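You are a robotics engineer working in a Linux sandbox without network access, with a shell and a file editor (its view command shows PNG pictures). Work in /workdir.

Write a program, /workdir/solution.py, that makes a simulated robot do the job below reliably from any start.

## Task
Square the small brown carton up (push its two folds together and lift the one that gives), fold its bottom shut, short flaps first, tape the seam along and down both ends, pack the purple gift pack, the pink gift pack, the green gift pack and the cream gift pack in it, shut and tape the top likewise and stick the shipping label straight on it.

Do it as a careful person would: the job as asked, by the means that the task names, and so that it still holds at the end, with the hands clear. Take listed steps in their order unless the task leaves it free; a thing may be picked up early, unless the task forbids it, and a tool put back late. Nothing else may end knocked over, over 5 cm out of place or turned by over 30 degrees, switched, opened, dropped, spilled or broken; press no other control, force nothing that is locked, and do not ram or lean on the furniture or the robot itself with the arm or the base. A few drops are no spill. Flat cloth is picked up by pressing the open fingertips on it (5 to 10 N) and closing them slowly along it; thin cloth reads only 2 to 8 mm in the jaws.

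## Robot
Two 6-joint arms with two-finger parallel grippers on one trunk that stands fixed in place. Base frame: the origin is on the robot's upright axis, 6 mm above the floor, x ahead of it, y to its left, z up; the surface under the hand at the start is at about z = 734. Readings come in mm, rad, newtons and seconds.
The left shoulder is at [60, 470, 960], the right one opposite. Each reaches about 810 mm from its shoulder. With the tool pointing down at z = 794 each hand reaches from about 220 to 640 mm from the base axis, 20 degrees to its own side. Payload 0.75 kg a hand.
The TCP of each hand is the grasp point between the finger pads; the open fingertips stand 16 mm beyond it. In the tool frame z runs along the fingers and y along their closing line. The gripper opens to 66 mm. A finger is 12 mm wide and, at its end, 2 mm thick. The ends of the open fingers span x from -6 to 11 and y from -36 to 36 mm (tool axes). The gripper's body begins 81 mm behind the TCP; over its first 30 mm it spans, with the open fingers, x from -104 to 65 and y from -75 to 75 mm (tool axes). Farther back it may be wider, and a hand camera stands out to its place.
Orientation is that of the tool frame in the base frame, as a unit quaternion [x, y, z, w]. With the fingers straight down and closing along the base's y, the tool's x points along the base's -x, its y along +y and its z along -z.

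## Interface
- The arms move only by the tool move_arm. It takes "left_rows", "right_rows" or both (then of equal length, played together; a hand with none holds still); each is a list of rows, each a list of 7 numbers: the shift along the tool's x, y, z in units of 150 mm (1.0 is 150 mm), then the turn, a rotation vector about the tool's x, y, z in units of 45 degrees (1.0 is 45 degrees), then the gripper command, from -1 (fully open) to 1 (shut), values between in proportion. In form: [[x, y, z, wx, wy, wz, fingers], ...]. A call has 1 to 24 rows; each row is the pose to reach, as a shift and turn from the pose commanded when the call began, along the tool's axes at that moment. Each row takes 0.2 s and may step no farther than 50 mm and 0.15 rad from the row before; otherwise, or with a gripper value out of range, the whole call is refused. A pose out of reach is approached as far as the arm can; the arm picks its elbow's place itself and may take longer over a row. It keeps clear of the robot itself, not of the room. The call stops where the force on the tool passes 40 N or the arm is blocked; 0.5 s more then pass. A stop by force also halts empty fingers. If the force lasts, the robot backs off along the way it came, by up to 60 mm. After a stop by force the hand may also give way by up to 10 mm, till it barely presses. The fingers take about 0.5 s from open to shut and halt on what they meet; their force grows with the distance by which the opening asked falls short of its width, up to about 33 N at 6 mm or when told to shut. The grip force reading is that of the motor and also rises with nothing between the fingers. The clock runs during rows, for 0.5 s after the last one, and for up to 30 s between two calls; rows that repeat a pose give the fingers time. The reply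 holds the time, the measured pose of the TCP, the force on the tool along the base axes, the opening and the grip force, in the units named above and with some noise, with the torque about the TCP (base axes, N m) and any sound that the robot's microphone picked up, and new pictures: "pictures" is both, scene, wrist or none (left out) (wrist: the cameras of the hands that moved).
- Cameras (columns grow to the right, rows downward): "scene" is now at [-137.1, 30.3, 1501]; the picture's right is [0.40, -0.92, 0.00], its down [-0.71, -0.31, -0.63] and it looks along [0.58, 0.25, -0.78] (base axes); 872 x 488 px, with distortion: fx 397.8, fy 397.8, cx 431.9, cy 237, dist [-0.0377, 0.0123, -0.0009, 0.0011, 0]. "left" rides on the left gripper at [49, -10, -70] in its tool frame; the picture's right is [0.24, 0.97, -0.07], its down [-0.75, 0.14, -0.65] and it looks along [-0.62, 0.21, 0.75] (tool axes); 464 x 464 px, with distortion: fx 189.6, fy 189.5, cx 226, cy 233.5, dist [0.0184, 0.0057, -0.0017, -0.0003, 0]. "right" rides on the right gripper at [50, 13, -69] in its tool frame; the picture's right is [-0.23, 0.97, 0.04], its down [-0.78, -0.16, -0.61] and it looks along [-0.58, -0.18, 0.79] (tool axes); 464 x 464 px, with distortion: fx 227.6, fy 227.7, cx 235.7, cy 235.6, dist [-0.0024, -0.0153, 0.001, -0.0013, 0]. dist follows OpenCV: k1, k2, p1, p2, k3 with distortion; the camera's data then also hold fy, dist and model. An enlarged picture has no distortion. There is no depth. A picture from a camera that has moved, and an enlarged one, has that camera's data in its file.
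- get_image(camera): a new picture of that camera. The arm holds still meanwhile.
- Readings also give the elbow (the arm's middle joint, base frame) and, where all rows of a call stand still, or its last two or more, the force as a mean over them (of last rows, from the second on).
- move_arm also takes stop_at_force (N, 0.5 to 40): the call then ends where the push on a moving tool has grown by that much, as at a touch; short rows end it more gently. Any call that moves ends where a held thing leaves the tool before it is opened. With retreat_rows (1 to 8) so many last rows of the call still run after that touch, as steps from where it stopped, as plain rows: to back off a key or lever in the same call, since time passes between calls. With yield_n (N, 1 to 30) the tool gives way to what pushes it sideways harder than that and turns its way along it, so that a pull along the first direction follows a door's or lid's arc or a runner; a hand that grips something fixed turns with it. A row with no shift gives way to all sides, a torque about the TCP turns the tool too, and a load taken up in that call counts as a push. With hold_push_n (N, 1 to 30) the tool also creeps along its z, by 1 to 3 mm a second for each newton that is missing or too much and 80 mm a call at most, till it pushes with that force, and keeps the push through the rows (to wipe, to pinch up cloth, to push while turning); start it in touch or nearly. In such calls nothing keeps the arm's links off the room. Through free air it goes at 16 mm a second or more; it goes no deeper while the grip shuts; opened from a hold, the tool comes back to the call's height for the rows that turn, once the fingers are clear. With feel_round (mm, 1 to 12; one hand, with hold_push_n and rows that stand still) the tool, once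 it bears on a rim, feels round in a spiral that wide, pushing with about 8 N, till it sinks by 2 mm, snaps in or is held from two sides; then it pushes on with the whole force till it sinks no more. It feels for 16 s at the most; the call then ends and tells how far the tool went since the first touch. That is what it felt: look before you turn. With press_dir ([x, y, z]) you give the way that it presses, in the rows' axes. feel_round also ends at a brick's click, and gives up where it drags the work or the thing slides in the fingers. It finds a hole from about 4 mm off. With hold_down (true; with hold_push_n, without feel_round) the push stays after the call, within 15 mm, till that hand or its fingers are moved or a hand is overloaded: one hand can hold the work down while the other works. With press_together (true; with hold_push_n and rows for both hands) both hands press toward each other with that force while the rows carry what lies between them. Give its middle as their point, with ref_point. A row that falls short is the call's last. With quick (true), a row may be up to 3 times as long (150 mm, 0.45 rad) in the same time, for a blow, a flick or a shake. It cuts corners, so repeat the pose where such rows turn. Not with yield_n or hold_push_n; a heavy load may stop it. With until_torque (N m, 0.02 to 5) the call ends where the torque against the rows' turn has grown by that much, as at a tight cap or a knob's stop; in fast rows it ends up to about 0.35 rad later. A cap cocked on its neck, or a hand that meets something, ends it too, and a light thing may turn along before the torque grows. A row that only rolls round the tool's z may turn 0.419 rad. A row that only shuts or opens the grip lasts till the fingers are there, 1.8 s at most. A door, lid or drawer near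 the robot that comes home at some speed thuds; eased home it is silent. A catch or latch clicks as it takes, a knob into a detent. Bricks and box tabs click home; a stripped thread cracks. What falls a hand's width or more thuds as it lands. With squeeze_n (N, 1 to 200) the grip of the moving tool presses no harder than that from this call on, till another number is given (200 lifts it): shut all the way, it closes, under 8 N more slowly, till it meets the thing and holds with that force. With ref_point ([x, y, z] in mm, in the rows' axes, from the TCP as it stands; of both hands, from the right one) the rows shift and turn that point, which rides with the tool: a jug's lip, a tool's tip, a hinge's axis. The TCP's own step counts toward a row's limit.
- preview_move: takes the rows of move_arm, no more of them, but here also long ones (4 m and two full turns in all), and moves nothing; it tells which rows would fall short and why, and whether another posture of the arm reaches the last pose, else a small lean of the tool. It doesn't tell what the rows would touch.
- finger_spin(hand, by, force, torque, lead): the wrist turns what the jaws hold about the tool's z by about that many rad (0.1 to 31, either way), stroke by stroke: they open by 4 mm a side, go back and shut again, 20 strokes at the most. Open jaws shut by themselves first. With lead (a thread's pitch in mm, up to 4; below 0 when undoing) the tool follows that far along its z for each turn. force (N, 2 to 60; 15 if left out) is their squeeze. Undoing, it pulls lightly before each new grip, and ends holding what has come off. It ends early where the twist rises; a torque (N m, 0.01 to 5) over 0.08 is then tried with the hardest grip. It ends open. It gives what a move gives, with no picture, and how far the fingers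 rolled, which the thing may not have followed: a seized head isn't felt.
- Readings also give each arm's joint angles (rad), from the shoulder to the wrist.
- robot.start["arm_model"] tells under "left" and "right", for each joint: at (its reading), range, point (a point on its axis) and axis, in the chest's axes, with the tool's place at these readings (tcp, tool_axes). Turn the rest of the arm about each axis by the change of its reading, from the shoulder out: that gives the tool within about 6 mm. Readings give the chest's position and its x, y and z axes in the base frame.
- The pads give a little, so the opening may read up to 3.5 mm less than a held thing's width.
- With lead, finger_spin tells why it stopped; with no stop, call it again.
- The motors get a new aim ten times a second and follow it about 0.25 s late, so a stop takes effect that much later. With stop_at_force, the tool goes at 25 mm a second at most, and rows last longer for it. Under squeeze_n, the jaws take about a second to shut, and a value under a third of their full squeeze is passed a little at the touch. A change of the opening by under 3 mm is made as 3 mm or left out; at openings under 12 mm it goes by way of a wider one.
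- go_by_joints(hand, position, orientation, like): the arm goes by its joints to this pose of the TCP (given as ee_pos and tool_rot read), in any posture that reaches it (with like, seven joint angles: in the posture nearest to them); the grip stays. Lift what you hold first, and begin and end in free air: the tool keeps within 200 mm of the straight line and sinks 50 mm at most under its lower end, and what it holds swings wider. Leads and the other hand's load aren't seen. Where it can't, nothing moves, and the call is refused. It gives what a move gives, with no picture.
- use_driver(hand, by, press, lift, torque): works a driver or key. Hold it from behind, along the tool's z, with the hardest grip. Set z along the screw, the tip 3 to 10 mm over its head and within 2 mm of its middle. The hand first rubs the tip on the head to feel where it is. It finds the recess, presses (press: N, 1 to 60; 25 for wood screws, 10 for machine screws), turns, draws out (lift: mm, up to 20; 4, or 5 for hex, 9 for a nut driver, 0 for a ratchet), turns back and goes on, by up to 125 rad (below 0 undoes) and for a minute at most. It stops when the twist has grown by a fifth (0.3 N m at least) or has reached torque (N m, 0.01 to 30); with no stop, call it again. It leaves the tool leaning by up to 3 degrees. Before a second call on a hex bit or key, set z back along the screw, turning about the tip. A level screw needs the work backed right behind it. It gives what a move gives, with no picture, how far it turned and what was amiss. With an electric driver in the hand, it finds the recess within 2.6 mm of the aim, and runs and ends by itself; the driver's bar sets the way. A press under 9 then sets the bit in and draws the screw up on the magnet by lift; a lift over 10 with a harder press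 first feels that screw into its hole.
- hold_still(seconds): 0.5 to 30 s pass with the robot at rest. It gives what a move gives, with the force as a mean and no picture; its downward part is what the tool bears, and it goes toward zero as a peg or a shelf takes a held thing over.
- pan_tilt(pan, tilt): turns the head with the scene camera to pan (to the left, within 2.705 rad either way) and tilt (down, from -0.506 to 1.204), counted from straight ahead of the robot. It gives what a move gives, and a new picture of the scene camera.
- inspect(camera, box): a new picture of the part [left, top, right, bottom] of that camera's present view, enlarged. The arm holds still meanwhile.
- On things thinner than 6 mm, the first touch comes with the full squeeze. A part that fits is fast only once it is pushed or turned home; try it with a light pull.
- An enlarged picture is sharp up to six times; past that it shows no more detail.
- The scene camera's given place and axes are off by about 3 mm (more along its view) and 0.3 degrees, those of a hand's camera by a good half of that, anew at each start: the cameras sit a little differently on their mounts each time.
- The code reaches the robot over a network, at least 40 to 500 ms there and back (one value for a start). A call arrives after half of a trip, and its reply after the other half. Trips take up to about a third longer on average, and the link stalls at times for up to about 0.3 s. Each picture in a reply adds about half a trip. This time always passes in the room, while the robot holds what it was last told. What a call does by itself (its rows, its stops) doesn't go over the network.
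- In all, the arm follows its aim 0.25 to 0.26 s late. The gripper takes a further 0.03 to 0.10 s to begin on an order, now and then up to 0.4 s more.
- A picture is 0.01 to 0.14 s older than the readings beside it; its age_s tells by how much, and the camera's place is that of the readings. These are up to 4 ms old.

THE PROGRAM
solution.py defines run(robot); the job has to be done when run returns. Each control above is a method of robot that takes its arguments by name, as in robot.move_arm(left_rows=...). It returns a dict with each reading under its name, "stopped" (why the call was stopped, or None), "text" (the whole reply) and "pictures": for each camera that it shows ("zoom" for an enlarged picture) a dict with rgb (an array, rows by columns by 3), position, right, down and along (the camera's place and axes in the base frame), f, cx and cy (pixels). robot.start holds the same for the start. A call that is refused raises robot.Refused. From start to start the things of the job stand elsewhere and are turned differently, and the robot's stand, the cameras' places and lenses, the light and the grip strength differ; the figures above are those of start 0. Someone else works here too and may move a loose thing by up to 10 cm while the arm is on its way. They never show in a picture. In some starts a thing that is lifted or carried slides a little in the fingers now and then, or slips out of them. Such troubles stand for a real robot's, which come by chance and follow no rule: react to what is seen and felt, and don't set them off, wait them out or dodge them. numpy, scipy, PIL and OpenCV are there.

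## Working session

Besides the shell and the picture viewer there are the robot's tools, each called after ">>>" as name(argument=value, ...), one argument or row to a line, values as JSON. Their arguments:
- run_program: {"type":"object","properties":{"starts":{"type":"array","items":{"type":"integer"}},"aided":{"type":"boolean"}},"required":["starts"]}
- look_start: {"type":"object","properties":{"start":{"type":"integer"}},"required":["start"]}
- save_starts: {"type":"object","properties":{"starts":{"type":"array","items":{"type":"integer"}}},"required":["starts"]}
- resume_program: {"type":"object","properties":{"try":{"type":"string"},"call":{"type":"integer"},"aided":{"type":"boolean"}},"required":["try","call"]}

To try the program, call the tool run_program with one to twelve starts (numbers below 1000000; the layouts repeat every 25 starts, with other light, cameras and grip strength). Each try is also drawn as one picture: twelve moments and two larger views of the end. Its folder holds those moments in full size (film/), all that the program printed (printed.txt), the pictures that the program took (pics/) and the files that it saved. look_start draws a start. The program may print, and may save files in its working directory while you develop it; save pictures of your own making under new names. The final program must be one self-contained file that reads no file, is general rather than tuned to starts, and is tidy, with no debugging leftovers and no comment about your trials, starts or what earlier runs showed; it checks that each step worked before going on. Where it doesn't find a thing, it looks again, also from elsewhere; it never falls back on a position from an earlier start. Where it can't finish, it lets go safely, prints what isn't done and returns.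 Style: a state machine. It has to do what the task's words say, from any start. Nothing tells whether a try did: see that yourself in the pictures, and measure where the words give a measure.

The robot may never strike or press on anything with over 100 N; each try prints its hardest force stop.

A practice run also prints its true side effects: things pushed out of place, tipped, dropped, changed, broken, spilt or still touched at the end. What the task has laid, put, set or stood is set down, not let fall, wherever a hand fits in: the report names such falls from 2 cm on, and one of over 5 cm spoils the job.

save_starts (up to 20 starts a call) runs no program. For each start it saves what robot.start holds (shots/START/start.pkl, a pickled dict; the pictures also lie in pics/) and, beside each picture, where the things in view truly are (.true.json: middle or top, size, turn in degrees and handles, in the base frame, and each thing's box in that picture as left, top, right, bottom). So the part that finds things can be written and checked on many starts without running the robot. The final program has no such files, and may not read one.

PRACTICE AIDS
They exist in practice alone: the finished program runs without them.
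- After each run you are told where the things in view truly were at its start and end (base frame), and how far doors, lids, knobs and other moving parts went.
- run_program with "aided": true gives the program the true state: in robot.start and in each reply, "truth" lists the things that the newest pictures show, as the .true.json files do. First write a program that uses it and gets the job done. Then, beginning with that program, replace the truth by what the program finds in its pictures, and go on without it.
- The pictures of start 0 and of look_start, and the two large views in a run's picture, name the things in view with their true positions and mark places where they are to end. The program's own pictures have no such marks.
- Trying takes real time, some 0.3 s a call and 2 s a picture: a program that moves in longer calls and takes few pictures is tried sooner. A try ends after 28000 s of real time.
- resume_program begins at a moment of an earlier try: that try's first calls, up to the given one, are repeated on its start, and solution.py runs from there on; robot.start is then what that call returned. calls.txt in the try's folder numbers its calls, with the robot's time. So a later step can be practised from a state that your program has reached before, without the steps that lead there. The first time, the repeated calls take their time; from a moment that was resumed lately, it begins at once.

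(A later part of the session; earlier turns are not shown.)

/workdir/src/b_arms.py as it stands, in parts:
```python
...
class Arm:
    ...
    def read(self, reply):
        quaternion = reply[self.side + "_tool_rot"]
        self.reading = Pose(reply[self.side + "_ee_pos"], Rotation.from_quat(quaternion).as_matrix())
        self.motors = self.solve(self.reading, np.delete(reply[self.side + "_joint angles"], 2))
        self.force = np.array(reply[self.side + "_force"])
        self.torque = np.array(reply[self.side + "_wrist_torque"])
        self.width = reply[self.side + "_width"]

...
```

```bash
cd /workdir; cat src/a_geometry.py src/b_arms.py
```

```text
import math
import re

import cv2
import numpy as np
from scipy import ndimage
from scipy.optimize import least_squares
from scipy.spatial.transform import Rotation

X, Y, Z = np.eye(3)
OPEN, SHUT = -1.0, 1.0


# ---------------------------------------------------------------- geometry

def vec(*values):
    return np.array(values, float)


def unit(v):
    v = np.asarray(v, float)
    return v / np.linalg.norm(v, axis=-1, keepdims=True)


def cos(degrees):
    return math.cos(math.radians(degrees))


def sin(degrees):
    return math.sin(math.radians(degrees))


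def heading(v):
    return math.degrees(math.atan2(v[1], v[0]))


def wrapped(angle, period=360.0):
    return (angle + period / 2) % period - period / 2


def turn(axis, degrees):
    return from_rotvec(unit(axis) * math.radians(degrees))


def from_rotvec(v):
    return cv2.Rodrigues(np.asarray(v, float))[0]


def rotvec(matrix):
    return Rotation.from_matrix(matrix).as_rotvec()


def aim(z, x=None, y=None):
    """Axes with the given z, and with x or y as near as can be to the given one."""
    z = unit(z)
    if x is None:
        x = np.cross(y, z)
    x = unit(x - z * (z @ x))
    return np.column_stack([x, np.cross(z, x), z])


class Pose:
    """A frame: its origin p (mm) and its axes, the columns of R."""

    def __init__(self, p=(0, 0, 0), R=None):
        self.p = np.array(p, float)
        self.R = np.eye(3) if R is None else np.array(R, float)

    @staticmethod
    def placing(local, at, R):
        """The frame with axes R whose point `local` lies at `at`."""
        return Pose(at - R @ np.asarray(local, float), R)

    def __matmul__(self, other):
        if isinstance(other, Pose):
            return Pose(self.p + self.R @ other.p, self.R @ other.R)
        return np.asarray(other, float) @ self.R.T + self.p

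    def inverse(self):
        return Pose(-self.R.T @ self.p, self.R.T)

    def shifted(self, by):
        return Pose(self.p + by, self.R)

    def turned(self, axis, degrees, about=None):
        about = self.p if about is None else about
        R = turn(axis, degrees)
        return Pose(about + R @ (self.p - about), R @ self.R)

    def toward(self, other, part):
        return Pose(self.p + part * (other.p - self.p),
                    self.R @ from_rotvec(part * rotvec(self.R.T @ other.R)))

    def gap(self, other):
        """Distance (mm) and angle (rad) to another frame."""
        return np.linalg.norm(other.p - self.p), np.linalg.norm(rotvec(self.R.T @ other.R))


# ---------------------------------------------------------------- arms

class Trouble(Exception):
    """A step did not work."""


class Arm:
    """One arm: its kinematics, the zero errors and the lag of its joints, and its commanded pose."""

    UPPER, FORE, HAND, CROOK = 305.8, 300.0, 199.7, 0.1959
    LOW = vec(-3.05, -1.81, 0.22, -3.05, -1.83, -3.05)
    HIGH = vec(3.05, 1.22, 3.10, 3.05, 2.19, 3.05)
    LAG = vec(0.004, 0.001, 0.001, 0.004, 0.005, 0.004)
    SOFT = vec(0.0, 5.5, 3.0, 15.0, 10.0, 40.0) * 1e-6
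    load = 0.0

    def __init__(self, side, reply):
        self.side = side
        sign = -1.0 if side == "left" else 1.0
        self.signs = vec(sign, 1, 1, sign, 1, sign)
        self.shoulder = vec(60, -470 * sign, 960)
        self.zero = np.zeros(6)
        self.grip = OPEN
        self.read(reply)
        self.command = self.reading

    def read(self, reply):
        quaternion = reply[self.side + "_tool_rot"]
        self.reading = Pose(reply[self.side + "_ee_pos"], Rotation.from_quat(quaternion).as_matrix())
        self.motors = self.solve(self.reading, np.delete(reply[self.side + "_joint angles"], 2))
        self.force = np.array(reply[self.side + "_force"])
        self.torque = np.array(reply[self.side + "_wrist_torque"])
        self.width = reply[self.side + "_width"]

    @property
    def joints(self):
        return self.motors + self.zero

    @property
    def pose(self):
        return self.forward(self.joints)

    def chain(self, joints):
        """The frames of the upper arm, the forearm, the wrist and the tool."""
        q = joints * self.signs
        waist = from_rotvec(Z * q[0])
        upper = Pose(self.shoulder, waist @ from_rotvec(Y * (q[1] + self.CROOK)))
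        fore = Pose(upper @ (0, 0, self.UPPER), waist @ from_rotvec(Y * (q[1] + q[2])) @ from_rotvec(Z * q[3]))
        wrist = fore @ Pose((0, 0, self.FORE), from_rotvec(Y * q[4]))
        return upper, fore, wrist, wrist @ Pose((0, 0, self.HAND), from_rotvec(Z * q[5]))

    def forward(self, joints):
        return self.chain(joints)[-1]

    def droop(self, joints):
        """How far the joints sag under the arm's weight and its load, and how far friction holds them back."""
        upper, fore, wrist, tool = self.chain(joints)
        axes = np.array([Z, upper.R[:, 1], upper.R[:, 1], fore.R[:, 2], fore.R[:, 1], tool.R[:, 2]])
        origins = np.array([upper.p, upper.p, fore.p, wrist.p, wrist.p, wrist.p])

        def levers(point):
            return np.cross(axes, point - origins)[:, 2] * self.signs * self.SOFT

        own = (4.5 * levers(wrist.p) + 3.6 * levers(tool.p)) * vec(1, 1, 0.8, 0.2, 0.2, 0)
        held = self.load * levers(tool @ (-60, 0, 20))
        return 0.85 * own + held, self.LAG + 0.9 * np.abs(own) + 0.25 * np.abs(held)

    def postures(self, pose):
        """The joint angles for a pose, with the wrist bent either way."""
        w = pose.p - self.HAND * pose.R[:, 2] - self.shoulder
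        a, b = self.UPPER, self.FORE
        bend = math.acos(np.clip((w @ w - a * a - b * b) / (2 * a * b), -1, 1))
        lean = math.atan2(math.hypot(w[0], w[1]), w[2]) - math.atan2(b * math.sin(bend), a + b * math.cos(bend))
        base = [math.atan2(w[1], w[0]), lean - self.CROOK, bend + self.CROOK]
        M = (from_rotvec(Z * base[0]) @ from_rotvec(Y * (lean + bend))).T @ pose.R
        wrist = vec(math.atan2(M[1, 2], M[0, 2]), math.acos(np.clip(M[2, 2], -1, 1)), math.atan2(M[2, 1], -M[2, 0]))
        flipped = wrapped(vec(wrist[0] + math.pi, -wrist[1], wrist[2] + math.pi), 2 * math.pi)
        return [np.r_[base, q] * self.signs for q in (wrist, flipped)]

    def solve(self, pose, near):
        """The joint angles for a pose, in the posture nearest to `near`."""
        both = [near + wrapped(q - near, 2 * math.pi) for q in self.postures(pose)]
        return min(both, key=lambda q: np.abs(q - near).sum())

    def leeway(self, way, joints):
        """How far (rad) the joints stay from their ends on a way that begins with these angles."""
        track = [joints]
        for a, b in zip(way, way[1:]):
            count = math.ceil((np.array(a.gap(b)) / (30.0, 0.12)).max())
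            for k in range(count):
                track.append(self.solve(a.toward(b, (k + 1) / count), track[-1]))
        track = np.array(track) - self.zero
        jerk = np.abs(np.diff(track, axis=0)).max(initial=0.0)
        return min((track - self.LOW).min(), (self.HIGH - track).min(), 0.9 - jerk)

    def best(self, ways):
        """Of several ways, the one that suits the arm best, the posture to begin in, and its leeway."""
        options = [(way, q, self.leeway(way, q)) for way in ways for q in self.postures(way[0])]
        return max(options, key=lambda o: min(o[2], 0.25) - 0.01 * np.abs(o[1] - self.joints).sum())

    def commands(self, poses):
        """Poses to command so that the lagging joints pass through the given ones."""
        q = self.joints
        lead = self.solve(self.command, self.motors) - self.motors
        out = []
        for pose in poses:
            step = self.solve(pose, q) - q
            q = q + step
            sag, lag = self.droop(q)
            full = sag + np.sign(step) * lag
            lead = sag + (lead - sag) * np.exp(-np.abs(step).max() / 0.08)
            span = np.where((full - lead) * step > 0, 0.004, 0.05)
            lead = lead + (full - lead) * (1 - np.exp(-np.abs(step) / span))
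            out.append(self.forward(q - self.zero + lead))
        return out

    def rows(self, commands, grips):
        back = self.command.inverse()
        steps = [back @ pose for pose in commands]
        return [[*(s.p / 150).tolist(), *(rotvec(s.R) / (math.pi / 4)).tolist(), float(g)] for s, g in zip(steps, grips)]

    def halted(self, on_line, commands):
        """Work out what is commanded after a stop."""
        self.command = self.reading
        if on_line and len(commands) > 1:
            along = commands[-1].p - commands[-2].p
            part = (self.reading.p - commands[-1].p) @ along / max(along @ along, 1e-6)
            self.command = commands[-1].shifted(part * along)


class Rig:
    """The robot's controls, in terms of poses in the base frame."""

    def __init__(self, robot):
        self.robot = robot
        self.left, self.right = Arm("left", robot.start), Arm("right", robot.start)
        self.arms = {"left": self.left, "right": self.right}
        self.scene = robot.start["pictures"].get("scene")

    def call(self, name, **arguments):
        reply = getattr(self.robot, name)(**arguments)
        if "left_ee_pos" in reply:
            self.left.read(reply)
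            self.right.read(reply)
        self.scene = reply.get("pictures", {}).get("scene", self.scene)
        return reply

    def move(self, ways, mm=35.0, rad=0.12, grip=None, **options):
        """Move arms through their lists of poses, in step. False if the move was stopped."""
        ways = {arm: [arm.pose] + (way if isinstance(way, list) else [way]) for arm, way in ways.items()}
        tracks = {arm: [] for arm in ways}
        for leg in range(len(next(iter(ways.values()))) - 1):
            gaps = np.array([way[leg].gap(way[leg + 1]) for way in ways.values()])
            count = max(1, math.ceil((gaps / (mm, rad)).max()))
            for arm, way in ways.items():
                tracks[arm] += [way[leg].toward(way[leg + 1], (k + 1) / count) for k in range(count)]
        if grip is not None:
            for arm in ways:
                arm.grip = grip
        return self.play({arm: arm.commands(track) for arm, track in tracks.items()}, **options)

    def play(self, commands, ease=None, carrying=False, **options):
        """Send commanded poses as rows, split so that no row and no call is too long."""
        last = {arm: arm.command for arm in commands}
        rows = []
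        for poses in zip(*commands.values()):
            poses = dict(zip(commands, poses))
            count = math.ceil((np.array([last[a].gap(poses[a]) for a in poses]) / (45.0, 0.14)).max()) or 1
            rows += [{a: last[a].toward(poses[a], (k + 1) / count) for a in poses} for k in range(count)]
            last = poses
        while rows:
            part, arguments = rows[:24], {}
            for arm in commands:
                grips = np.linspace(arm.grip, arm.grip if ease is None else ease, len(rows) + 1)[1:25]
                arguments[arm.side + "_rows"] = arm.rows([row[arm] for row in part], grips)
                arm.grip = grips[-1]
            reply = self.call("move_arm", **arguments, **options)
            why = reply["stopped"] or ""
            if why or "out of reach" in reply["text"]:
                done = int(next(iter(re.findall(r"in row (\d+)", why)), len(part)))
                for arm in self.arms.values():
                    arm.halted("row's line" in why, [arm.command] + [row[arm] for row in part[:done] if arm in row])
                if carrying or "left the tool" not in why:
                    return False
                rest = rows[done:] or rows[-1:]
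                return self.play({arm: [row[arm] for row in rest] for arm in commands}, ease, **options)
            for arm in commands:
                arm.command = part[-1][arm]
            rows = rows[24:]
        return True

    def settle(self, goals, within=1.5, tries=3):
        """Correct what is left between the arms and their goals."""
        for _ in range(tries):
            off = {arm: goal for arm, goal in goals.items() if arm.pose.gap(goal)[0] > within}
            if off:
                self.move(off)

    def fingers(self, arm, grip, **options):
        arm.grip = grip
        self.play({arm: [arm.command] * 2}, **options)

    def swing(self, arm, joints):
        """Go by the joints, through free air."""
        pose = arm.forward(joints - arm.zero)
        reply = self.call("go_by_joints", hand=arm.side, position=pose.p.tolist(),
                          orientation=Rotation.from_matrix(pose.R).as_quat().tolist(),
                          like=np.insert(joints - arm.zero, 2, 0.0).tolist())
        arm.command = arm.reading if reply["stopped"] else pose

    def begin(self, arm, *ways):
        """Swing to the beginning of the way that suits the arm best, and give that way."""
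        way, joints, leeway = arm.best(ways)
        if leeway < 0:
            raise Trouble(f"the {arm.side} hand does not reach there")
        self.swing(arm, joints)
        return way

    def touch(self, arm, by, force=10.0):
        """Go slowly until the tool meets something firm. True if it did."""
        return not self.move({arm: arm.pose.shifted(by)}, mm=3.0, stop_at_force=force)
```

```bash
cd /workdir; cat src/c_vision.py src/d_carton.py dev/h.py
```

```text
# ---------------------------------------------------------------- seeing

def block(pose, size):
    """A cuboid, as the 3 x 4 matrix that maps the cube from -1 to 1 onto it."""
    return np.column_stack([pose.R * np.asarray(size) / 2, pose.p])


def level(x, y, z, yaw=0.0):
    return Pose((x, y, z), turn(Z, yaw))


class View:
    """A picture and the camera that took it."""

    OPPONENT = np.array([[0.33, 0.34, 0.33], [1.5, -1.5, 0.0], [0.5, 0.5, -1.0]], np.float32)

    def __init__(self, picture, screens=()):
        axes = np.column_stack([picture["right"], picture["down"], picture["along"]])
        self.frame = Pose(picture["position"], axes)
        self.focal = vec(picture["f"], picture.get("fy", picture["f"]))
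        self.centre = vec(picture["cx"], picture["cy"])
        self.dist = np.array(picture.get("dist", np.zeros(5)), float)
        self.tones = np.log(picture["rgb"].astype(np.float32) + 12) @ self.OPPONENT.T
        self.size = vec(*self.tones.shape[1::-1])
        self.screens = list(screens)

    def pixels(self, points):
        seen = self.frame.inverse() @ points
        x, y = (np.clip(seen[..., k] / np.maximum(seen[..., 2], 1.0), -1.6, 1.6) for k in (0, 1))
        k1, k2, p1, p2, k3 = self.dist
        r = x * x + y * y
        gain = 1 + r * (k1 + r * (k2 + r * k3))
        bent = [x * gain + 2 * p1 * x * y + p2 * (r + 2 * x * x), y * gain + 2 * p2 * x * y + p1 * (r + 2 * y * y)]
        return np.stack(bent, -1) * self.focal + self.centre

    def holds(self, pixels):
        return np.all((pixels > 4) & (pixels < self.size - 5), axis=-1)

    def scale(self, points):
        """Pixels to a millimetre at these points."""
        return self.focal[0] / np.maximum((points - self.frame.p) @ self.frame.R[:, 2], 1.0)

    def at(self, pixels, image=None):
        image = self.tones if image is None else image
        flat = pixels.reshape(-1, 2).astype(np.float32)
        padded = np.resize(flat, (len(flat) // 1024 + 1, 1024, 2))
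        values = cv2.remap(image, padded, None, cv2.INTER_LINEAR, borderMode=cv2.BORDER_REPLICATE)
        return values.reshape(-1, 3)[:len(flat)].reshape(*pixels.shape[:-1], 3)

    def sees(self, points, blocks=()):
        """Which points lie in the picture with nothing in front of them."""
        free = self.holds(self.pixels(points))
        for solid in [*blocks, *self.screens]:
            back = np.linalg.inv(solid[:, :3]).T
            bound = 1 - 0.4 / np.linalg.norm(solid[:, :3], axis=0)
            start, ray = (points - solid[:, 3]) @ back, (self.frame.p - points) @ back + 1e-9
            ends = np.stack([(-bound - start) / ray, (bound - start) / ray])
            free &= np.maximum(ends.min(0).max(-1), 0) > np.minimum(ends.max(0).min(-1), 1)
        return free

    def strips(self, segments, count):
        """Pixels along each segment, and the step of one millimetre across it."""
        ends = self.pixels(segments)
        run = ends[..., 1, :] - ends[..., 0, :] + 1e-6
        parts = (np.arange(count)[:, None] + 0.5) / count
        across = unit(run)[..., ::-1] * (1, -1) * self.scale(segments.mean(-2))[..., None]
        return ends[..., :1, :] + parts * run[..., None, :], across

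    def contrast(self, segments, blurred, width):
        """From 0 to 1: how plainly the picture has an edge along each segment."""
        along, across = self.strips(segments, 3)
        side = width * across[..., None, :]
        step = np.linalg.norm((self.at(along + side, blurred) - self.at(along - side, blurred)).mean(-2), axis=-1)
        return step / (step + 0.12) * self.holds(along[..., 1, :])

    def edges(self, segments, reach):
        """For each segment the edge within `reach` mm: its pixel, the way across it and its strength."""
        along, across = self.strips(segments, 16)
        offsets = np.linspace(-1, 1, 41) * (reach + 2 / np.linalg.norm(across, axis=-1, keepdims=True))
        profile = self.at(along[:, None] + offsets[:, :, None, None] * across[:, None, None]).mean(2)
        slope = np.linalg.norm(ndimage.gaussian_filter1d(profile, 2.0, axis=1, order=1, mode="nearest"), axis=-1)
        best = (slope * np.exp(-np.linspace(-1, 1, 41) ** 2)).argmax(1)
        rows = np.arange(len(best))
        for _ in range(4):
            near = np.clip(best[:, None] + (-1, 0, 1), 0, 40)
            best = near[rows, slope[rows[:, None], near].argmax(1)]
        step = 7 * slope[rows, best]
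        return along.mean(1) + offsets[rows, best, None] * across, across, step ** 2 / (step ** 2 + 0.05 ** 2)


class Outline:
    """The pieces of some cuboids' edges that a view shows."""

    def __init__(self, view, blocks, piece=24.0):
        owners, ends = [], []
        for index, solid in enumerate(blocks):
            for axis, half in enumerate(np.linalg.norm(solid[:, :3], axis=0)):
                cuts = np.linspace(-1, 1, round(2 * half / piece) + 1)
                for a, b in zip(cuts, cuts[1:]):
                    for corner in ((-1, -1), (-1, 1), (1, -1), (1, 1)):
                        owners.append(index)
                        ends.append([[*np.roll((end, *corner), axis), 1] for end in (a, b)])
        self.owners, self.ends = np.array(owners), np.array(ends)
        segments = self.of(blocks)
        seen = view.sees(segments.mean(1), blocks)
        sight = unit(segments.mean(1) - view.frame.p)
        seen &= np.abs((unit(segments[:, 1] - segments[:, 0]) * sight).sum(1)) < 0.95
        self.owners, self.ends = self.owners[seen], self.ends[seen]

    def of(self, blocks):
        return np.einsum("kij,kej->kei", np.array(blocks)[self.owners], self.ends)


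def search(view, builds, shifts, step):
    """Score each list of cuboids at each shift by how well its edges lie on the picture's."""
    middle = builds[0][0][:, 3] + shifts.mean(0)
    blurred = cv2.GaussianBlur(view.tones, (0, 0), max(0.6, 0.35 * step * view.scale(middle)))
    scores = []
    for blocks in builds:
        segments = Outline(view, blocks, 40.0).of(blocks)
        scores.append(view.contrast(segments + shifts[:, None, None], blurred, 0.7 * step).sum(1) / (len(segments) + 4))
    return np.array(scores)


def grid(reach_x, reach_y, step):
    xs, ys = (np.arange(-round(r / step), round(r / step) + 1) * step for r in (reach_x, reach_y))
    return np.array([(x, y, 0.0) for x in xs for y in ys])


def fit(views, build, guess, spread, reaches=(7.0, 4.0, 2.0, 1.2)):
    """Adjust the numbers that `build` turns into cuboids till their edges lie on those of the pictures.

    Gives the numbers and, for each cuboid, the share of its edges that were found."""
    numbers = guess = np.array(guess, float)
    for reach in reaches:
        blocks = build(numbers)
        outlines = [(view, Outline(view, blocks)) for view in views]
        found = [(view, line, *view.edges(line.of(blocks), reach)) for view, line in outlines if len(line.owners)]
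        if not found:
            return numbers, np.zeros(len(blocks))
        weights = np.concatenate([f[4] for f in found])

        def misses(trial):
            built = build(trial)
            return np.concatenate([((view.pixels(line.of(built)).mean(1) - spot) * across).sum(1) / (across ** 2).sum(1)
                                   for view, line, spot, across, _ in found])

        def costs(trial):
            miss = misses(trial) / (0.35 * reach)
            return np.r_[np.sign(miss) * np.sqrt(weights * np.log1p(miss ** 2)), (trial - guess) / spread]

        numbers = least_squares(costs, numbers, x_scale=spread, max_nfev=8).x
    owners = np.concatenate([f[1].owners for f in found])
    met = weights * (np.abs(misses(numbers)) < 1.0)
    return numbers, np.bincount(owners, met, len(blocks)) / (np.bincount(owners, minlength=len(blocks)) + 1)


class Carton:
    """The carton's shape. Its frame lies amid the walls, y along the long ones, z toward the upper flaps."""

    LONG, SHORT, CARD, FLAP, SLOT = 240.0, 170.0, 3.5, 86.0, 6.0
    HINGE = {"left": 47.0, "right": 47.0, "front": 50.5, "back": 50.5}

    @staticmethod
    def hinge(frame, side, corner=90.0):
        """The frame of an upper flap's crease: x along it, y inward, z up."""
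        across = vec(sin(corner), -cos(corner), 0)
        sign = 1 if side in ("right", "front") else -1
        if side in ("left", "right"):
            middle, inward = -sign * Y * Carton.LONG / 2, sign * np.cross(Z, across)
        else:
            middle, inward = -sign * across * Carton.SHORT / 2, sign * X
        axes = np.column_stack([np.cross(inward, Z), inward, Z])
        return frame @ Pose(middle - inward * Carton.CARD / 2 + Z * Carton.HINGE[side], axes)

    @staticmethod
    def blocks(frame, corner=90.0, upper=(0, 0, 0, 0), lower=0.0):
        """Four walls, four upper flaps and four lower flaps, each in the order of HINGE."""
        walls, uppers, lowers = [], [], []
        for (side, height), fold in zip(Carton.HINGE.items(), upper):
            crease = Carton.hinge(frame, side, corner)
            width = Carton.SHORT if side in ("left", "right") else Carton.LONG
            size = (width - Carton.SLOT, Carton.CARD, Carton.FLAP)
            out = Pose(Z * Carton.FLAP / 2)
            walls.append(block(crease @ Pose(-Z * height), (width, Carton.CARD, 2 * height)))
            uppers.append(block(crease @ Pose(R=turn(X, -fold)) @ out, size))
            lowers.append(block(crease @ Pose(-2 * Z * height, turn(X, 180 + lower)) @ out, size))
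        return walls + uppers + lowers

    @staticmethod
    def lying(x, y, table, yaw, corner):
        """The frame of the carton as it lies on its front wall, whose middle is at x, y."""
        middle = vec(sin(corner), -cos(corner), 0) * Carton.SHORT / 2 + X * Carton.CARD
        return level(x, y, table, yaw) @ Pose(R=aim(-X, y=Y)) @ Pose(middle)

"""development harness: loads src/*.py into one namespace and adds logging and resuming"""
import sys,os,glob,pickle,json
from PIL import Image
for _f in sorted(glob.glob('/workdir/src/*.py')): exec(compile(open(_f).read(),_f,'exec'))
from lib import proj,ray,hit,load
np.set_printoptions(precision=1,suppress=True,linewidth=200)
I=lambda x:str(np.round(x).astype(int).tolist()).replace(' ','')
class Dev(Rig):
    def __init__(s,robot,resume=None):
        sys.stdout=open('out.txt','w',buffering=1); os.makedirs('my',exist_ok=True); s.full=open('full.txt','w',buffering=1)
        s.n=0; s.T={}; s.new=[]; s.m={}; s.log={}; s.robot=robot
        if resume:
            s.log=pickle.load(open(glob.glob(f'/workdir/runs/{resume[0]}*/log.pkl')[0],'rb')); s.n=resume[1]
            s.log={k:v for k,v in s.log.items() if k<=s.n}; s.__dict__.update(pickle.loads(s.log[s.n]))
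        else: Rig.__init__(s,robot)
        for t in robot.start.get('truth') or []: s.T[t['name']]=t
    def save(s):
        d={k:v for k,v in s.__dict__.items() if k not in('robot','log','full','n')}
        d['scene']={k:(v if k!='rgb' else np.broadcast_to(np.uint8(0),v.shape)[:,:,:0]) for k,v in s.scene.items()}
        s.log[s.n]=pickle.dumps(d)
    def end(s): s.save(); pickle.dump(s.log,open('log.pkl','wb'))
    def line(s,a):
        return f"{a.side[0]} p{I(a.pose.p)} e{I(a.reading.p-a.command.p)} F{I(a.force)} w{a.width} q{I(np.degrees(a.joints))}"
    def call(s,name,**k):
        s.save(); r=Rig.call(s,name,**k); s.n+=1; s.heard=getattr(s,'heard',[])+[w for l in re.findall('heard: (.*)',r['text']) for w in l.split(', ')]
        for n,c in r.get('pictures',{}).items():
            Image.fromarray(c['rgb']).save(f'my/{s.n:03d}_{n}.png',compress_level=1)
            json.dump({**{a:(b.tolist() if hasattr(b,'tolist') else b) for a,b in c.items() if a!='rgb'},'arms':{a.side:dict(p=a.reading.p.tolist(),R=a.reading.R.tolist(),q=a.joints.tolist(),w=a.width) for a in s.arms.values()},'truth':{t['name']:t for t in r.get('truth') or []}},open(f'my/{s.n:03d}_{n}.json','w'))
        if r.get('pictures'): s.new=r.get('truth') or []
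        for t in s.new: s.T[t['name']]=t
        print(f"#{s.n} t={r.get('time_s')} {name}",*[s.line(a) for a in s.arms.values() if a.side+'_rows' in k or k.get('hand')==a.side],file=s.full)
        if name not in('inspect','get_image'):
            ex=[l[:200] for l in r['text'].split('\n') if not l.startswith(('time_s','left_','right_','chest','head pan','left joints allow','right joints allow','stops so far'))]
            if ex:
                print('   !!',ex,file=s.full)
                if not('stop_at_force' in k and len(ex)==1): print(f'#{s.n}   !!',ex)
        return r
    def show(s,tag='',*arms): print(f'#{s.n} {tag}',' | '.join(s.line(a) for a in arms or s.arms.values()))
    def snap(s,P,half=200,key='carton'):
        c=s.scene; u=proj(c,P); h=half*c['f']/np.linalg.norm(np.asarray(P)-c['position']); H,W=c['rgb'].shape[:2]
        z=s.call('inspect',camera='scene',box=[max(0,int(u[0]-h)),max(0,int(u[1]-h)),min(W-1,int(u[0]+h)),min(H-1,int(u[1]+h))])['pictures']['zoom']
        s.truth(key); return z
    def pic(s,camera): return s.call('get_image',camera=camera)['pictures'][camera]
    def truth(s,key='carton'):
        o=[]
        for t in s.new:
            if any(k in t['name'] for k in key.split('|')) and 'leaflet' not in t['name']:
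                n=t['name'].replace('small brown carton','').strip()
                if 'now' in t: o.append(f"{''.join(w[0] for w in n.split())}={t['now']:.0f}")
                elif n!='inside': o.insert(0,f"[{n} {I(t.get('centre',t.get('top')))} yaw {t.get('yaw')} tilt {t.get('tilt')}]")
        if o: print(f'#{s.n} TRUTH',' '.join(sorted(o)))
def dev(f,resume=None):
    def run(robot):
        s=Dev(robot,resume)
        try: f(s)
        except Exception:
            import traceback; print(traceback.format_exc()[-1500:])
        s.end()
    return run
def corners(s):
    """upright, bottom up: folds A,B,C,D at wall mid height, from the truth"""
    t=s.T['small brown carton']; c=vec(*t['centre']); u=-turn(Z,t['yaw'])@X; n=np.cross(u,Z)
    th=[t['now'] if 'back' not in t['name'] else 180-t['now'] for t in s.new if t['name'].endswith('wall')][0]
    e=170*(-u*cos(th)+n*sin(th)); A=c+120*u; B=c-120*u
    return A,B,B+e,A+e,th
def draw(view,blocks,rgb,col=(0,255,0),sc=1):
    im=rgb if rgb.shape[1]!=view.size[0] else cv2.resize(rgb,None,fx=sc,fy=sc)
    o=Outline(view,blocks,12.)
    for a,b in (view.pixels(o.of(blocks))+.5)*sc-.5:
        b=(a+b)/2; cv2.line(im,tuple(int(v*16) for v in a),tuple(int(v*16) for v in b),col,1,cv2.LINE_AA,4)
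    return im
def tile(ims,cols,path='/workdir/v/a.png',sc=1):
    h=max(i.shape[0] for i in ims); w=max(i.shape[1] for i in ims); o=np.zeros((h*((len(ims)-1)//cols+1),w*cols,3),np.uint8)
    for k,i in enumerate(ims): o[k//cols*h:k//cols*h+i.shape[0],k%cols*w:k%cols*w+i.shape[1]]=i
    Image.fromarray(cv2.resize(o,None,fx=sc,fy=sc,interpolation=cv2.INTER_AREA)).save(path)
def truegun(t,near=None):
    c=vec(*t['centre']); h=vec(*t['handles'][0]); best=None
    for R0 in ([near.R] if near else [turn(Z,t['yaw'])@turn(Y,a)@turn(X,t['tilt']) for a in(0,30,60)]):
        def res(v):
            R=from_rotvec(v)@R0; return np.r_[R@vec(-94,-18,-1)+c-h,wrapped(heading(R[:,0])-t['yaw'])*np.hypot(*R[:2,0])*2,(math.degrees(math.acos(np.clip(R[2,2],-1,1)))-t['tilt'])*2]
        r=least_squares(res,np.full(3,1e-3))
        if best is None or r.cost<best[0]: best=r.cost,Pose(c,from_rotvec(r.x)@R0)
    return best[1]
def loadpic(p):
    d=json.load(open(p[:-4]+'.json')); d['rgb']=np.array(Image.open(p).convert('RGB')); return d
def pview(p,arm=None):
    c=loadpic(p); v=View(c)
    if arm is not None:
        A=c['arms'][arm.side]; v.frame=arm.forward(np.array(A['q']))@Pose(A['p'],A['R']).inverse()@v.frame
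    return v,c['rgb']
def rect(v,rgb,F,a,b,sc=2):
    u,w=np.meshgrid(np.arange(*a,1/sc),np.arange(*b,1/sc)); return v.at(v.pixels(F@np.stack([u,w,0*u],-1)),rgb).copy()
```

```bash
cd /workdir; cat > tools/last.py <<'E'
import ast,sys
src=open('/workdir/dev/x.py').read(); t=ast.parse(src); L=src.split('\n'); d={}
for n in t.body:
    if isinstance(n,ast.FunctionDef): d.setdefault(n.name,[]).append('\n'.join(L[n.lineno-1:n.end_lineno]))
    elif isinstance(n,ast.Assign): d.setdefault('=',[]).append('\n'.join(L[n.lineno-1:n.end_lineno]))
if len(sys.argv)==1: print({k:len(v) for k,v in d.items()}); print('\n'.join(dict.fromkeys(d['='])))
for a in sys.argv[1:]:
    n,_,i=a.partition(':'); print(d[n][int(i or -1)])
E
python3 tools/last.py; python3 tools/last.py squeeze stand square2 shorts3 quarter longs
```

```text
{'=': 14, 'wall': 1, 'pinch': 1, 'push': 1, 'frame': 2, 'many': 1, 'opening': 2, 'square': 1, 'shorts': 1, 'folding': 1, 'glide': 1, 'fold': 1, 'poke': 1, 'short': 1, 'cal1': 1, 'square2': 1, 'pad': 1, 'state': 1, 'squeeze': 1, 'stand': 1, 'padp': 1, 'shorts2': 1, 'strad': 2, 'trap': 6, 'quarter': 3, 'upright': 1, 'lpush': 1, 'gunat': 1, 'takegun': 4, 'roller': 1, 'gshow': 4, 'gmove': 3, 'strad2': 2, 'longs': 8, 'bear': 1, 'flap': 1, 'rcorner': 1, 'nearest': 1, 'nip': 1, 'corner': 1, 'tips': 1, 'carry': 1, 'shorts3': 1, 'cage': 1, 'guntruth': 1, 'seam': 1, 'gunfix': 1, 'press': 1, 'steer': 1, 'tape': 2, 'gunback': 1, 'flip': 3, 'track': 1, 'spread': 2, 'pack': 1, 'topshorts': 2, 'toplongs': 2, 'takelabel': 1, 'putlabel': 1}
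TIP=(0,0,16)
G=lambda w:1-w/33
HG=Pose.placing((2,0,16),(-38,-20,-12),aim(-Z*cos(2)+X*sin(2),y=Y))
ROLLER=vec(142,-49,0)
HG=Pose.placing((2,0,16),(-35,-20,-16),aim(-Z*cos(42)+X*sin(42),y=Y))
READY=gunat(vec(560,-290,1000),55,10)@HG
ROLLER=vec(139,-48,0)
HOLD=30
HG=Pose.placing((2,0,16),(-38,-20,-12),aim(-Z*cos(2)+X*sin(2),y=-Y))
QUP=np.radians([10,-10,130,0,-30,-10])
FAKE=lambda s:type(s.robot).__name__=='Fake'
frame1=frame
def squeeze(s,tl=18,tr=12,probe=True):
    L,R=s.left,s.right
    t,_=state(s); c=vec(*t['centre']); c[2]=735.6; u=-turn(Z,t['yaw'])@X; v=np.cross(u,Z)
    c=c-v*20; A=c+120*u; C=c-290*u
    def PL(p,t=tl): return Pose.placing((2,-2,16),p,aim(-Z*cos(t)-u*sin(t),y=u))
    def PR(p,t=tr): return Pose.placing((2,2,16),p,aim(-Z*cos(t)+u*sin(t),y=u))
    pl=A+u*8; pr=C-u*8
    s.move({L:[PL(pl+Z*70),PL(pl+Z*12)],R:[PR(pr+Z*70),PR(pr+Z*12)]},grip=SHUT)
    s.touch(L,-Z*30); s.touch(R,-Z*30)
    pl=L.pose@(2,-2,16); zr=(R.pose@(2,2,16))[2]
    s.play({L:[L.command.shifted(-Z*4)]})
    pr[2]=zr+2.5
    s.move({R:[PR(pr),PR(pr+u*16)]},mm=5)
    for k in range(14):
        P=(L.force-R.force)@u/2
        if P>10: break
        s.play({R:[R.command.shifted(u*3)]})
    h=(R.pose@(2,2,16))[2]-zr; o=[]; C0=R.pose@(2,2,16); l0=L.command
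    A=A+u*((L.pose@(2,-2,16)-A)@u); B=A-240*u
    s.play({R:[R.command.shifted(Z*z+u*z*.3) for z in (8,16,22,26)]})
    for k in range(10):
        P=(L.force-R.force)@u/2; t,th=state(s); o.append(f"P{P:.0f}:{th:.0f}/t{t['tilt']}")
        if th>3.5 or P>28: break
        if not s.play({L:[L.command.shifted(-u*2.5)],R:[R.command.shifted(u*2.5)]}): break
    print((tl,tr),'z %.1f %.1f'%(pl[2],zr),'hl %.1f hr %.1f'%((L.pose@(2,-2,16))[2]-pl[2],h),*o)
    if probe or th<3.5:
        s.move({R:R.pose.shifted(-Z*12-u*5)},mm=5); s.move({L:[PL(pl+Z*5),PL(pl+Z*70)],R:[PR(pr),PR(pr+Z*70)]},mm=15); return False
    e=lambda th:-u*cos(th)+Z*sin(th)
    B=C0+170*u; r=169
    for t in (10,18,27,36,45,54,63):
        s.play({R:R.commands([PR(B+r*e(t))]),L:[L.command.toward(l0,.5)]}); f=R.force@e(t); r+=np.clip((f-9)/3,-3,4); print(t,'%.0f %.0f'%(f,r),end=' | ')
    s.snap(B+Z*60); top=B+r*e(56)
    s.move({R:[PR(B+(r-d)*e(t),17) for t,d in ((74,4),(86,14),(99,22))],L:[PL(pl-Z*3,tl+k) for k in (2,5,8)]},mm=15); s.show(); s.snap(B+Z*60)
    s.move({R:[PR(B+155*e(75)),PR(B+165*e(55)),PR(B+170*e(40)),PR(B+174*e(25)),PR(B+175*e(25)-u*40+Z*10),PR(B+175*e(25)-u*50+Z*80)]},mm=20); s.move({L:[L.pose.shifted(Z*100+u*30),L.pose.shifted(Z*300+u*100)]}); s.snap(B+Z*60)
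    return state(s)[1]>22
def stand(s):
    L,R=s.left,s.right
    t,th=state(s); c=vec(*t['centre']); c[2]=735.6+3.5; u=-turn(Z,t['yaw'])@X; v=np.cross(u,Z)
    if type(s.robot).__name__=='Fake': th=29
    A=c+120*u; C=c-120*u+170*(-u*cos(th)+Z*sin(th)); z=unit(A-C); n=np.cross(v,z)
    def fork(p,sl): return Pose.placing(TIP,p-v*20,aim((u*cos(sl)-Z*sin(sl))*cos(20)+v*sin(20),y=u*sin(sl)+Z*cos(sl)))
    zz=u*cos(20)-Z*sin(20)
    s.move({R:[fork(C-z*50+Z*35,30),fork(C+z*30+Z*10,28),fork(A-zz*368,20)]},mm=15,grip=OPEN); s.fingers(R,SHUT); s.show('',R); s.snap(c)
    K=Pose(A-zz*205,aim(-v,y=zz)); G=K.inverse()@R.pose
    mid=A-u*205; K1=Pose(mid+Z*200,aim(-v,y=u)); K2=Pose(mid+Z*200,aim(Z,y=u))
    s.move({R:[K1@G,K2@G]},mm=15); s.show('',R); s.snap(mid+Z*200,250)
    s.move({R:K2.shifted(-Z*68)@G},mm=8); s.fingers(R,OPEN); s.move({R:R.pose.shifted(-u*90+Z*30)},mm=10); s.snap(mid+Z*140,250); s.m['F']=K2.shifted(-Z*63),29
def square2(s,M,up=55,al=10):
    L,R=s.left,s.right
    F0,th=frame(s); F=Pose(M)
    def two(F,t,h): return {L:pinch(wall(F,'l',t),-al,up+h),R:pinch(wall(F,'r',t),al,up+h,sg=-1)}
    s.move({R:R.pose.shifted(Z*120)})
    for a in (L,R): s.begin(a,[two(F0,th,60)[a],two(F,130,0)[a]])
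    s.snap(M); F0,th=frame(s); s.move(two(F0,th,50),grip=-.1); s.move(two(F0,th,0),mm=15); s.move(two(F0,th,0),grip=SHUT); s.fingers(R,SHUT); s.show(); assert 1<R.width<5
    s.move(many([two(F0,th,12),two(F0.toward(F,.5),60,12),two(F,95,12),two(F,132,12)]),mm=15); s.snap(M)
    s.move(many([two(F,110,12),two(F,92,12),two(F,92,-2)]),mm=10); s.m['F']=F,92; s.show(); s.snap(M)
def shorts3(s,F,th=91,deep=165):
    L,R=s.left,s.right
    W={a:Carton.hinge(F,a.side,th) for a in(L,R)}; sg={L:1,R:-1}
    def P(ph,w,r=None):
        r=r or np.interp(ph,[90,150],[57,50])
        return {a:padp(W[a],ph,w,-24*sg[a],sg[a],np.interp(ph,[0,90,100,120,140,160],[0,-30,-30,-12,0,8]),-sg[a]*min(ph,140)/7,r) for a in W}
    s.move(P(0,40),ease=G(40),mm=3)
    s.move(many([P(q,40) for q in np.linspace(10,100,9)]),mm=8); s.snap(F.p)
    s.move(many([P(110,20),P(120,0)]),mm=4,ease=SHUT); s.show(); s.snap(F.p)
    s.move(many([P(q,0) for q in np.linspace(130,deep,4)]),mm=6); s.show(); s.snap(F.p)
    s.move(many([P(140,0),P(115,0),P(90,0),P(30,0,110)])); s.snap(F.p)
def quarter(s,M,yaw=24):
    L,R=s.left,s.right; F,th=frame(s); F1=Pose(M,turn(Z,90+yaw))
    def grip(F,r,k): return padp(Carton.hinge(F,'back',th),0,0,30,k,0,-30,r)
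    ways=[[grip(F,130,k),grip(F,50,k),grip(F.toward(F1,.5),52,k),grip(F1,50,k),grip(F1,130,k)] for k in(1,-1)]
    s.move({L:L.pose.shifted(Z*60),R:R.pose.shifted(-Y*200+Z*40)}); w=s.begin(L,*ways); s.move({L:w[1]},grip=G(40),mm=15); s.fingers(L,SHUT); s.show('',L); assert 1<L.width<5
    s.move({L:w[2:4]},mm=12,rad=.08); s.fingers(L,G(40)); s.move({L:[w[4],w[4].shifted(Y*120)]}); s.snap(M); s.m['F']=F1,th
def longs(s,end='bottom'):
    L,R=s.left,s.right; F,th=frame(s); M=F.p; sides={L:'back',R:'front'}; W={}; V=F.R[:,0]
    for a,k in((L,1),(R,-1)):
        W[a]=s.begin(a,*[[cage(F,sides[a],-10,sg).shifted(V*k*50+Z*15)]+[cage(F,sides[a],p,sg) for p in(-10,0,15,30,45,60,75,90,96)] for sg in(1,-1)])
    s.move({a:W[a][1] for a in W},mm=15,grip=OPEN)
    assert s.move({a:W[a][2:] for a in W},mm=5); press(s,R,14); s.show(); s.snap(M); assert flap(s,'front '+end)>85 and flap(s,'back '+end)>78
    F,th=frame(s); PL=lambda ph,r=66,lean=None:lpush(F,L,ph,r,HOLD,lean or 55,0,-1)
    s.move({L:[W[L][5],W[L][5].shifted(V*90+Z*60)]},mm=20)
    s.begin(L,[PL(30).shifted(V*50+Z*30),PL(30),PL(90)]); s.move({L:PL(38,70)},mm=15,grip=SHUT)
    s.move({L:[PL(60,70),PL(78,70),PL(84,80,60),PL(86,100,65),PL(93,100,65)]},mm=6); press(s,L); s.show()
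    s.move({R:R.pose.shifted(Z*80-V*120)}); s.snap(M); assert flap(s,'front '+end)>85; s.m['F']=frame(s)
```

```bash
cd /workdir; cat tools/dry.py tools/k.py tools/o.sh tools/f.sh tools/v.sh tools/truepose.py
```

```text
"""kinematic dry run of solution.py (dev scripts): catches python errors and reach problems"""
import sys,os,re,pickle,json,glob,tempfile,importlib.util
sys.path.insert(0,'/workdir/dev'); import h; from h import *
src=open('/workdir/solution.py').read()
m=re.search(r"dev\(\w+,\('(\d+)',(\d+)\)",src); start=int(sys.argv[1]) if len(sys.argv)>1 else 1
st=pickle.load(open(f'/workdir/shots/{start}/start.pkl','rb')); truth=json.load(open(f'/workdir/shots/{start}/pics/000_scene.true.json'))['things']
class Fake:
    class Refused(Exception): pass
    def __init__(s):
        s.start=dict(st,truth=truth); s.a={k:Arm(k,st) for k in('left','right')}; s.truth=truth; s.n=0
        if m:
            d=pickle.loads(pickle.load(open(glob.glob(f'/workdir/runs/{m[1]}*/log.pkl')[0],'rb'))[int(m[2])]); s.a=d['arms']; s.truth=d['new']; s.start['truth']=[]; s.n=int(m[2])
    def rep(s,pic=None):
        s.n+=1; r=dict(stopped=None,text='time_s',pictures={},truth=s.truth,time_s=0)
        for k,a in s.a.items():
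            r.update({k+'_ee_pos':a.command.p,k+'_tool_rot':Rotation.from_matrix(a.command.R).as_quat(),k+'_joint angles':np.insert(a.motors,2,0),k+'_force':[0,0,0],k+'_width':a.width,k+'_wrist_torque':[0,0,0]})
        if pic: r['pictures'][pic]=st['pictures']['scene']
        return r
    def move_arm(s,**k):
        for n,a in s.a.items():
            c=a.command; bad=None
            for row in k.get(n+'_rows',[]):
                a.command=c@Pose(np.array(row[:3])*150,from_rotvec(np.array(row[3:6])*math.pi/4)); q=a.solve(a.command,a.motors)
                if min((q-a.LOW).min(),(a.HIGH-q).min())<0 or np.abs(q-a.motors).max()>.9: bad=q
                a.motors=q; a.width=max(3,33-33*row[6])
            if bad is not None: print(f'DRY #{s.n+1} {n} limit {I(np.degrees(bad))}',file=sys.__stdout__)
        return s.rep()
    def go_by_joints(s,hand,position,orientation,like=None):
        a=s.a[hand]; a.command=Pose(position,Rotation.from_quat(orientation).as_matrix()); a.motors=a.solve(a.command,a.motors if like is None else np.delete(like,2)); return s.rep()
    def hold_still(s,**k): return s.rep()
    def pan_tilt(s,**k): return s.rep('scene')
    def get_image(s,camera): return s.rep(camera)
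    def inspect(s,**k): return s.rep('zoom')
os.chdir(tempfile.mkdtemp()); g={}; exec(compile(src,'solution.py','exec'),g); g['run'](Fake())
sys.stdout=sys.__stdout__; o=open('out.txt').read()
print(o[o.index('Traceback'):] if 'Traceback' in o else 'dry ok')
if os.environ.get('V'): print('\n'.join(l for l in o.split('\n') if 'TRUTH' not in l))
import shutil; shutil.rmtree(os.getcwd())
import sys; sys.path.insert(0,'/workdir/dev')
from x import *
st=pickle.load(open('/workdir/shots/1/start.pkl','rb')); L,R=Arm('left',st),Arm('right',st)
def q(a,p): return ' '.join(I(np.degrees(x)) for x in a.postures(p))+' d%.0f'%np.linalg.norm(p.p-200*p.R[:,2]-a.shoulder)
def jac(a,q):
    P=a.forward(q); J=[]
    for j in range(6):
        Q=a.forward(q+np.eye(6)[j]*1e-5); J.append(np.r_[(Q.p-P.p)/1000,rotvec(Q.R@P.R.T)]/1e-5)
    return np.array(J).T
def states(run,a=0,b=9999):
    log=pickle.load(open(glob.glob(f'/workdir/runs/{run}*/log.pkl')[0],'rb'))
    return [(k,pickle.loads(v)) for k,v in sorted(log.items()) if a<=k<=b]
#!/bin/bash
cd /workdir; R=${R:-$(ls -d runs/*_start* | tail -1)}
if [ "$1" = q ]; then cat $R/out.txt; else sed 's/ q\[[^]]*\]//g' $R/out.txt; fi | sed 's/ [a-z][bt]f=-\?[0-3]\b//g' | sed "s/ [bl]w=[0-9]*//g"
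#!/bin/bash
# f.sh from to : calls of the newest run
cd /workdir; R=${R:-$(ls -d runs/*_start* | tail -1)}
awk -v a=$1 -v b=$2 '/^#/{n=substr($1,2)+0} n>=a&&n<=b' $R/full.txt | grep -v -E 'inspect|get_image' | sed 's/ q\[[^]]*\]//g;s/ move_arm//;s/ t=[0-9.]*//;s/ w6[0-9.]*//g;s/(the readings.*//' | cut -c1-150
#!/bin/bash
# v.sh cols scale [glob...]  montage of the newest run's own pictures
cd /workdir; R=${R:-$(ls -d runs/*_start* | tail -1)}; c=$1; sc=$2; shift; shift
if [ $# = 0 ]; then f=$(ls $R/my/*.png); else f=""; for a in "$@"; do f="$f $(ls $R/my/$a*.png)"; done; fi
rm -f v/a.png; python3 tools/mont.py v/a.png $c $sc $f
import sys,glob,json,itertools; sys.path.insert(0,'/workdir/dev')
from h import *
def moved(T,bl): return [np.column_stack([T.R@b[:,:3],T@b[:,3]]) for b in bl]
def fingers(P,w): return [block(P@Pose((0,k*(w/2+h/2-2),z)),(x,h,l)) for k in(1,-1) for z,x,h,l in((3,22,16,28),(-22,36,36,24),(-55,60,56,44))]
out={}
for run in sys.argv[1:]:
    T=json.load(open(glob.glob(run+'/my/*scene.json')[0]))['truth']; t=T['small brown carton']
    W=Carton.blocks(Carton.lying(*t['centre'][:2],t['foot_top_z'][0],t['yaw']+90,2),2)+[block(level(*t['centre'],t['yaw']),np.maximum(t['size'],1)) for n,t in T.items() if 'gift pack' in n or n=='shipping label']
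    for side in('right','left'):
        D=[]
        for f in sorted(glob.glob(f'{run}/my/*{side}.png')):
            c=load(f); a=c['arms'][side]; P=Pose(a['p'],a['R']); D.append((View(c,fingers(P,66)),P,np.array(a['q']),c))
        ims=[]
        for v,P,q,c in D:
            G=np.array(list(itertools.product(np.arange(-7.5,7.6,1.),repeat=3))); Rs=Rotation.from_rotvec(-np.radians(G)@P.R.T).as_matrix()
            seg=Outline(v,W,30.).of(W); S=np.einsum('nij,kej->nkei',Rs,seg-P.p)+P.p
            g=G[v.contrast(S,cv2.GaussianBlur(v.tones,(0,0),1.5),5).sum(1).argmax()]
            B=lambda x:moved(P@(P@Pose(x[:3],from_rotvec(np.radians(x[3:])))).inverse(),W)
            x,sup=fit([v],B,np.r_[0,0,0,g],vec(6,6,6,3,3,3),(12,8,5,3,2))
            print(run[-6:],side[0],'n',len(seg),'sup %.1f'%sup.sum(),'dp',I(P.R@x[:3]),'tool',I(x[:3]),x[3:],'q',I(np.degrees(q)))
            ims.append(draw(v,B(x),c['rgb'])); out.setdefault((run,side),[]).append((q,P.p,P.R,x,sup.sum()))
        tile(ims,4,f'/workdir/v/{side}.png',.8)
pickle.dump(out,open('/tmp/tp.pkl','wb'))
```

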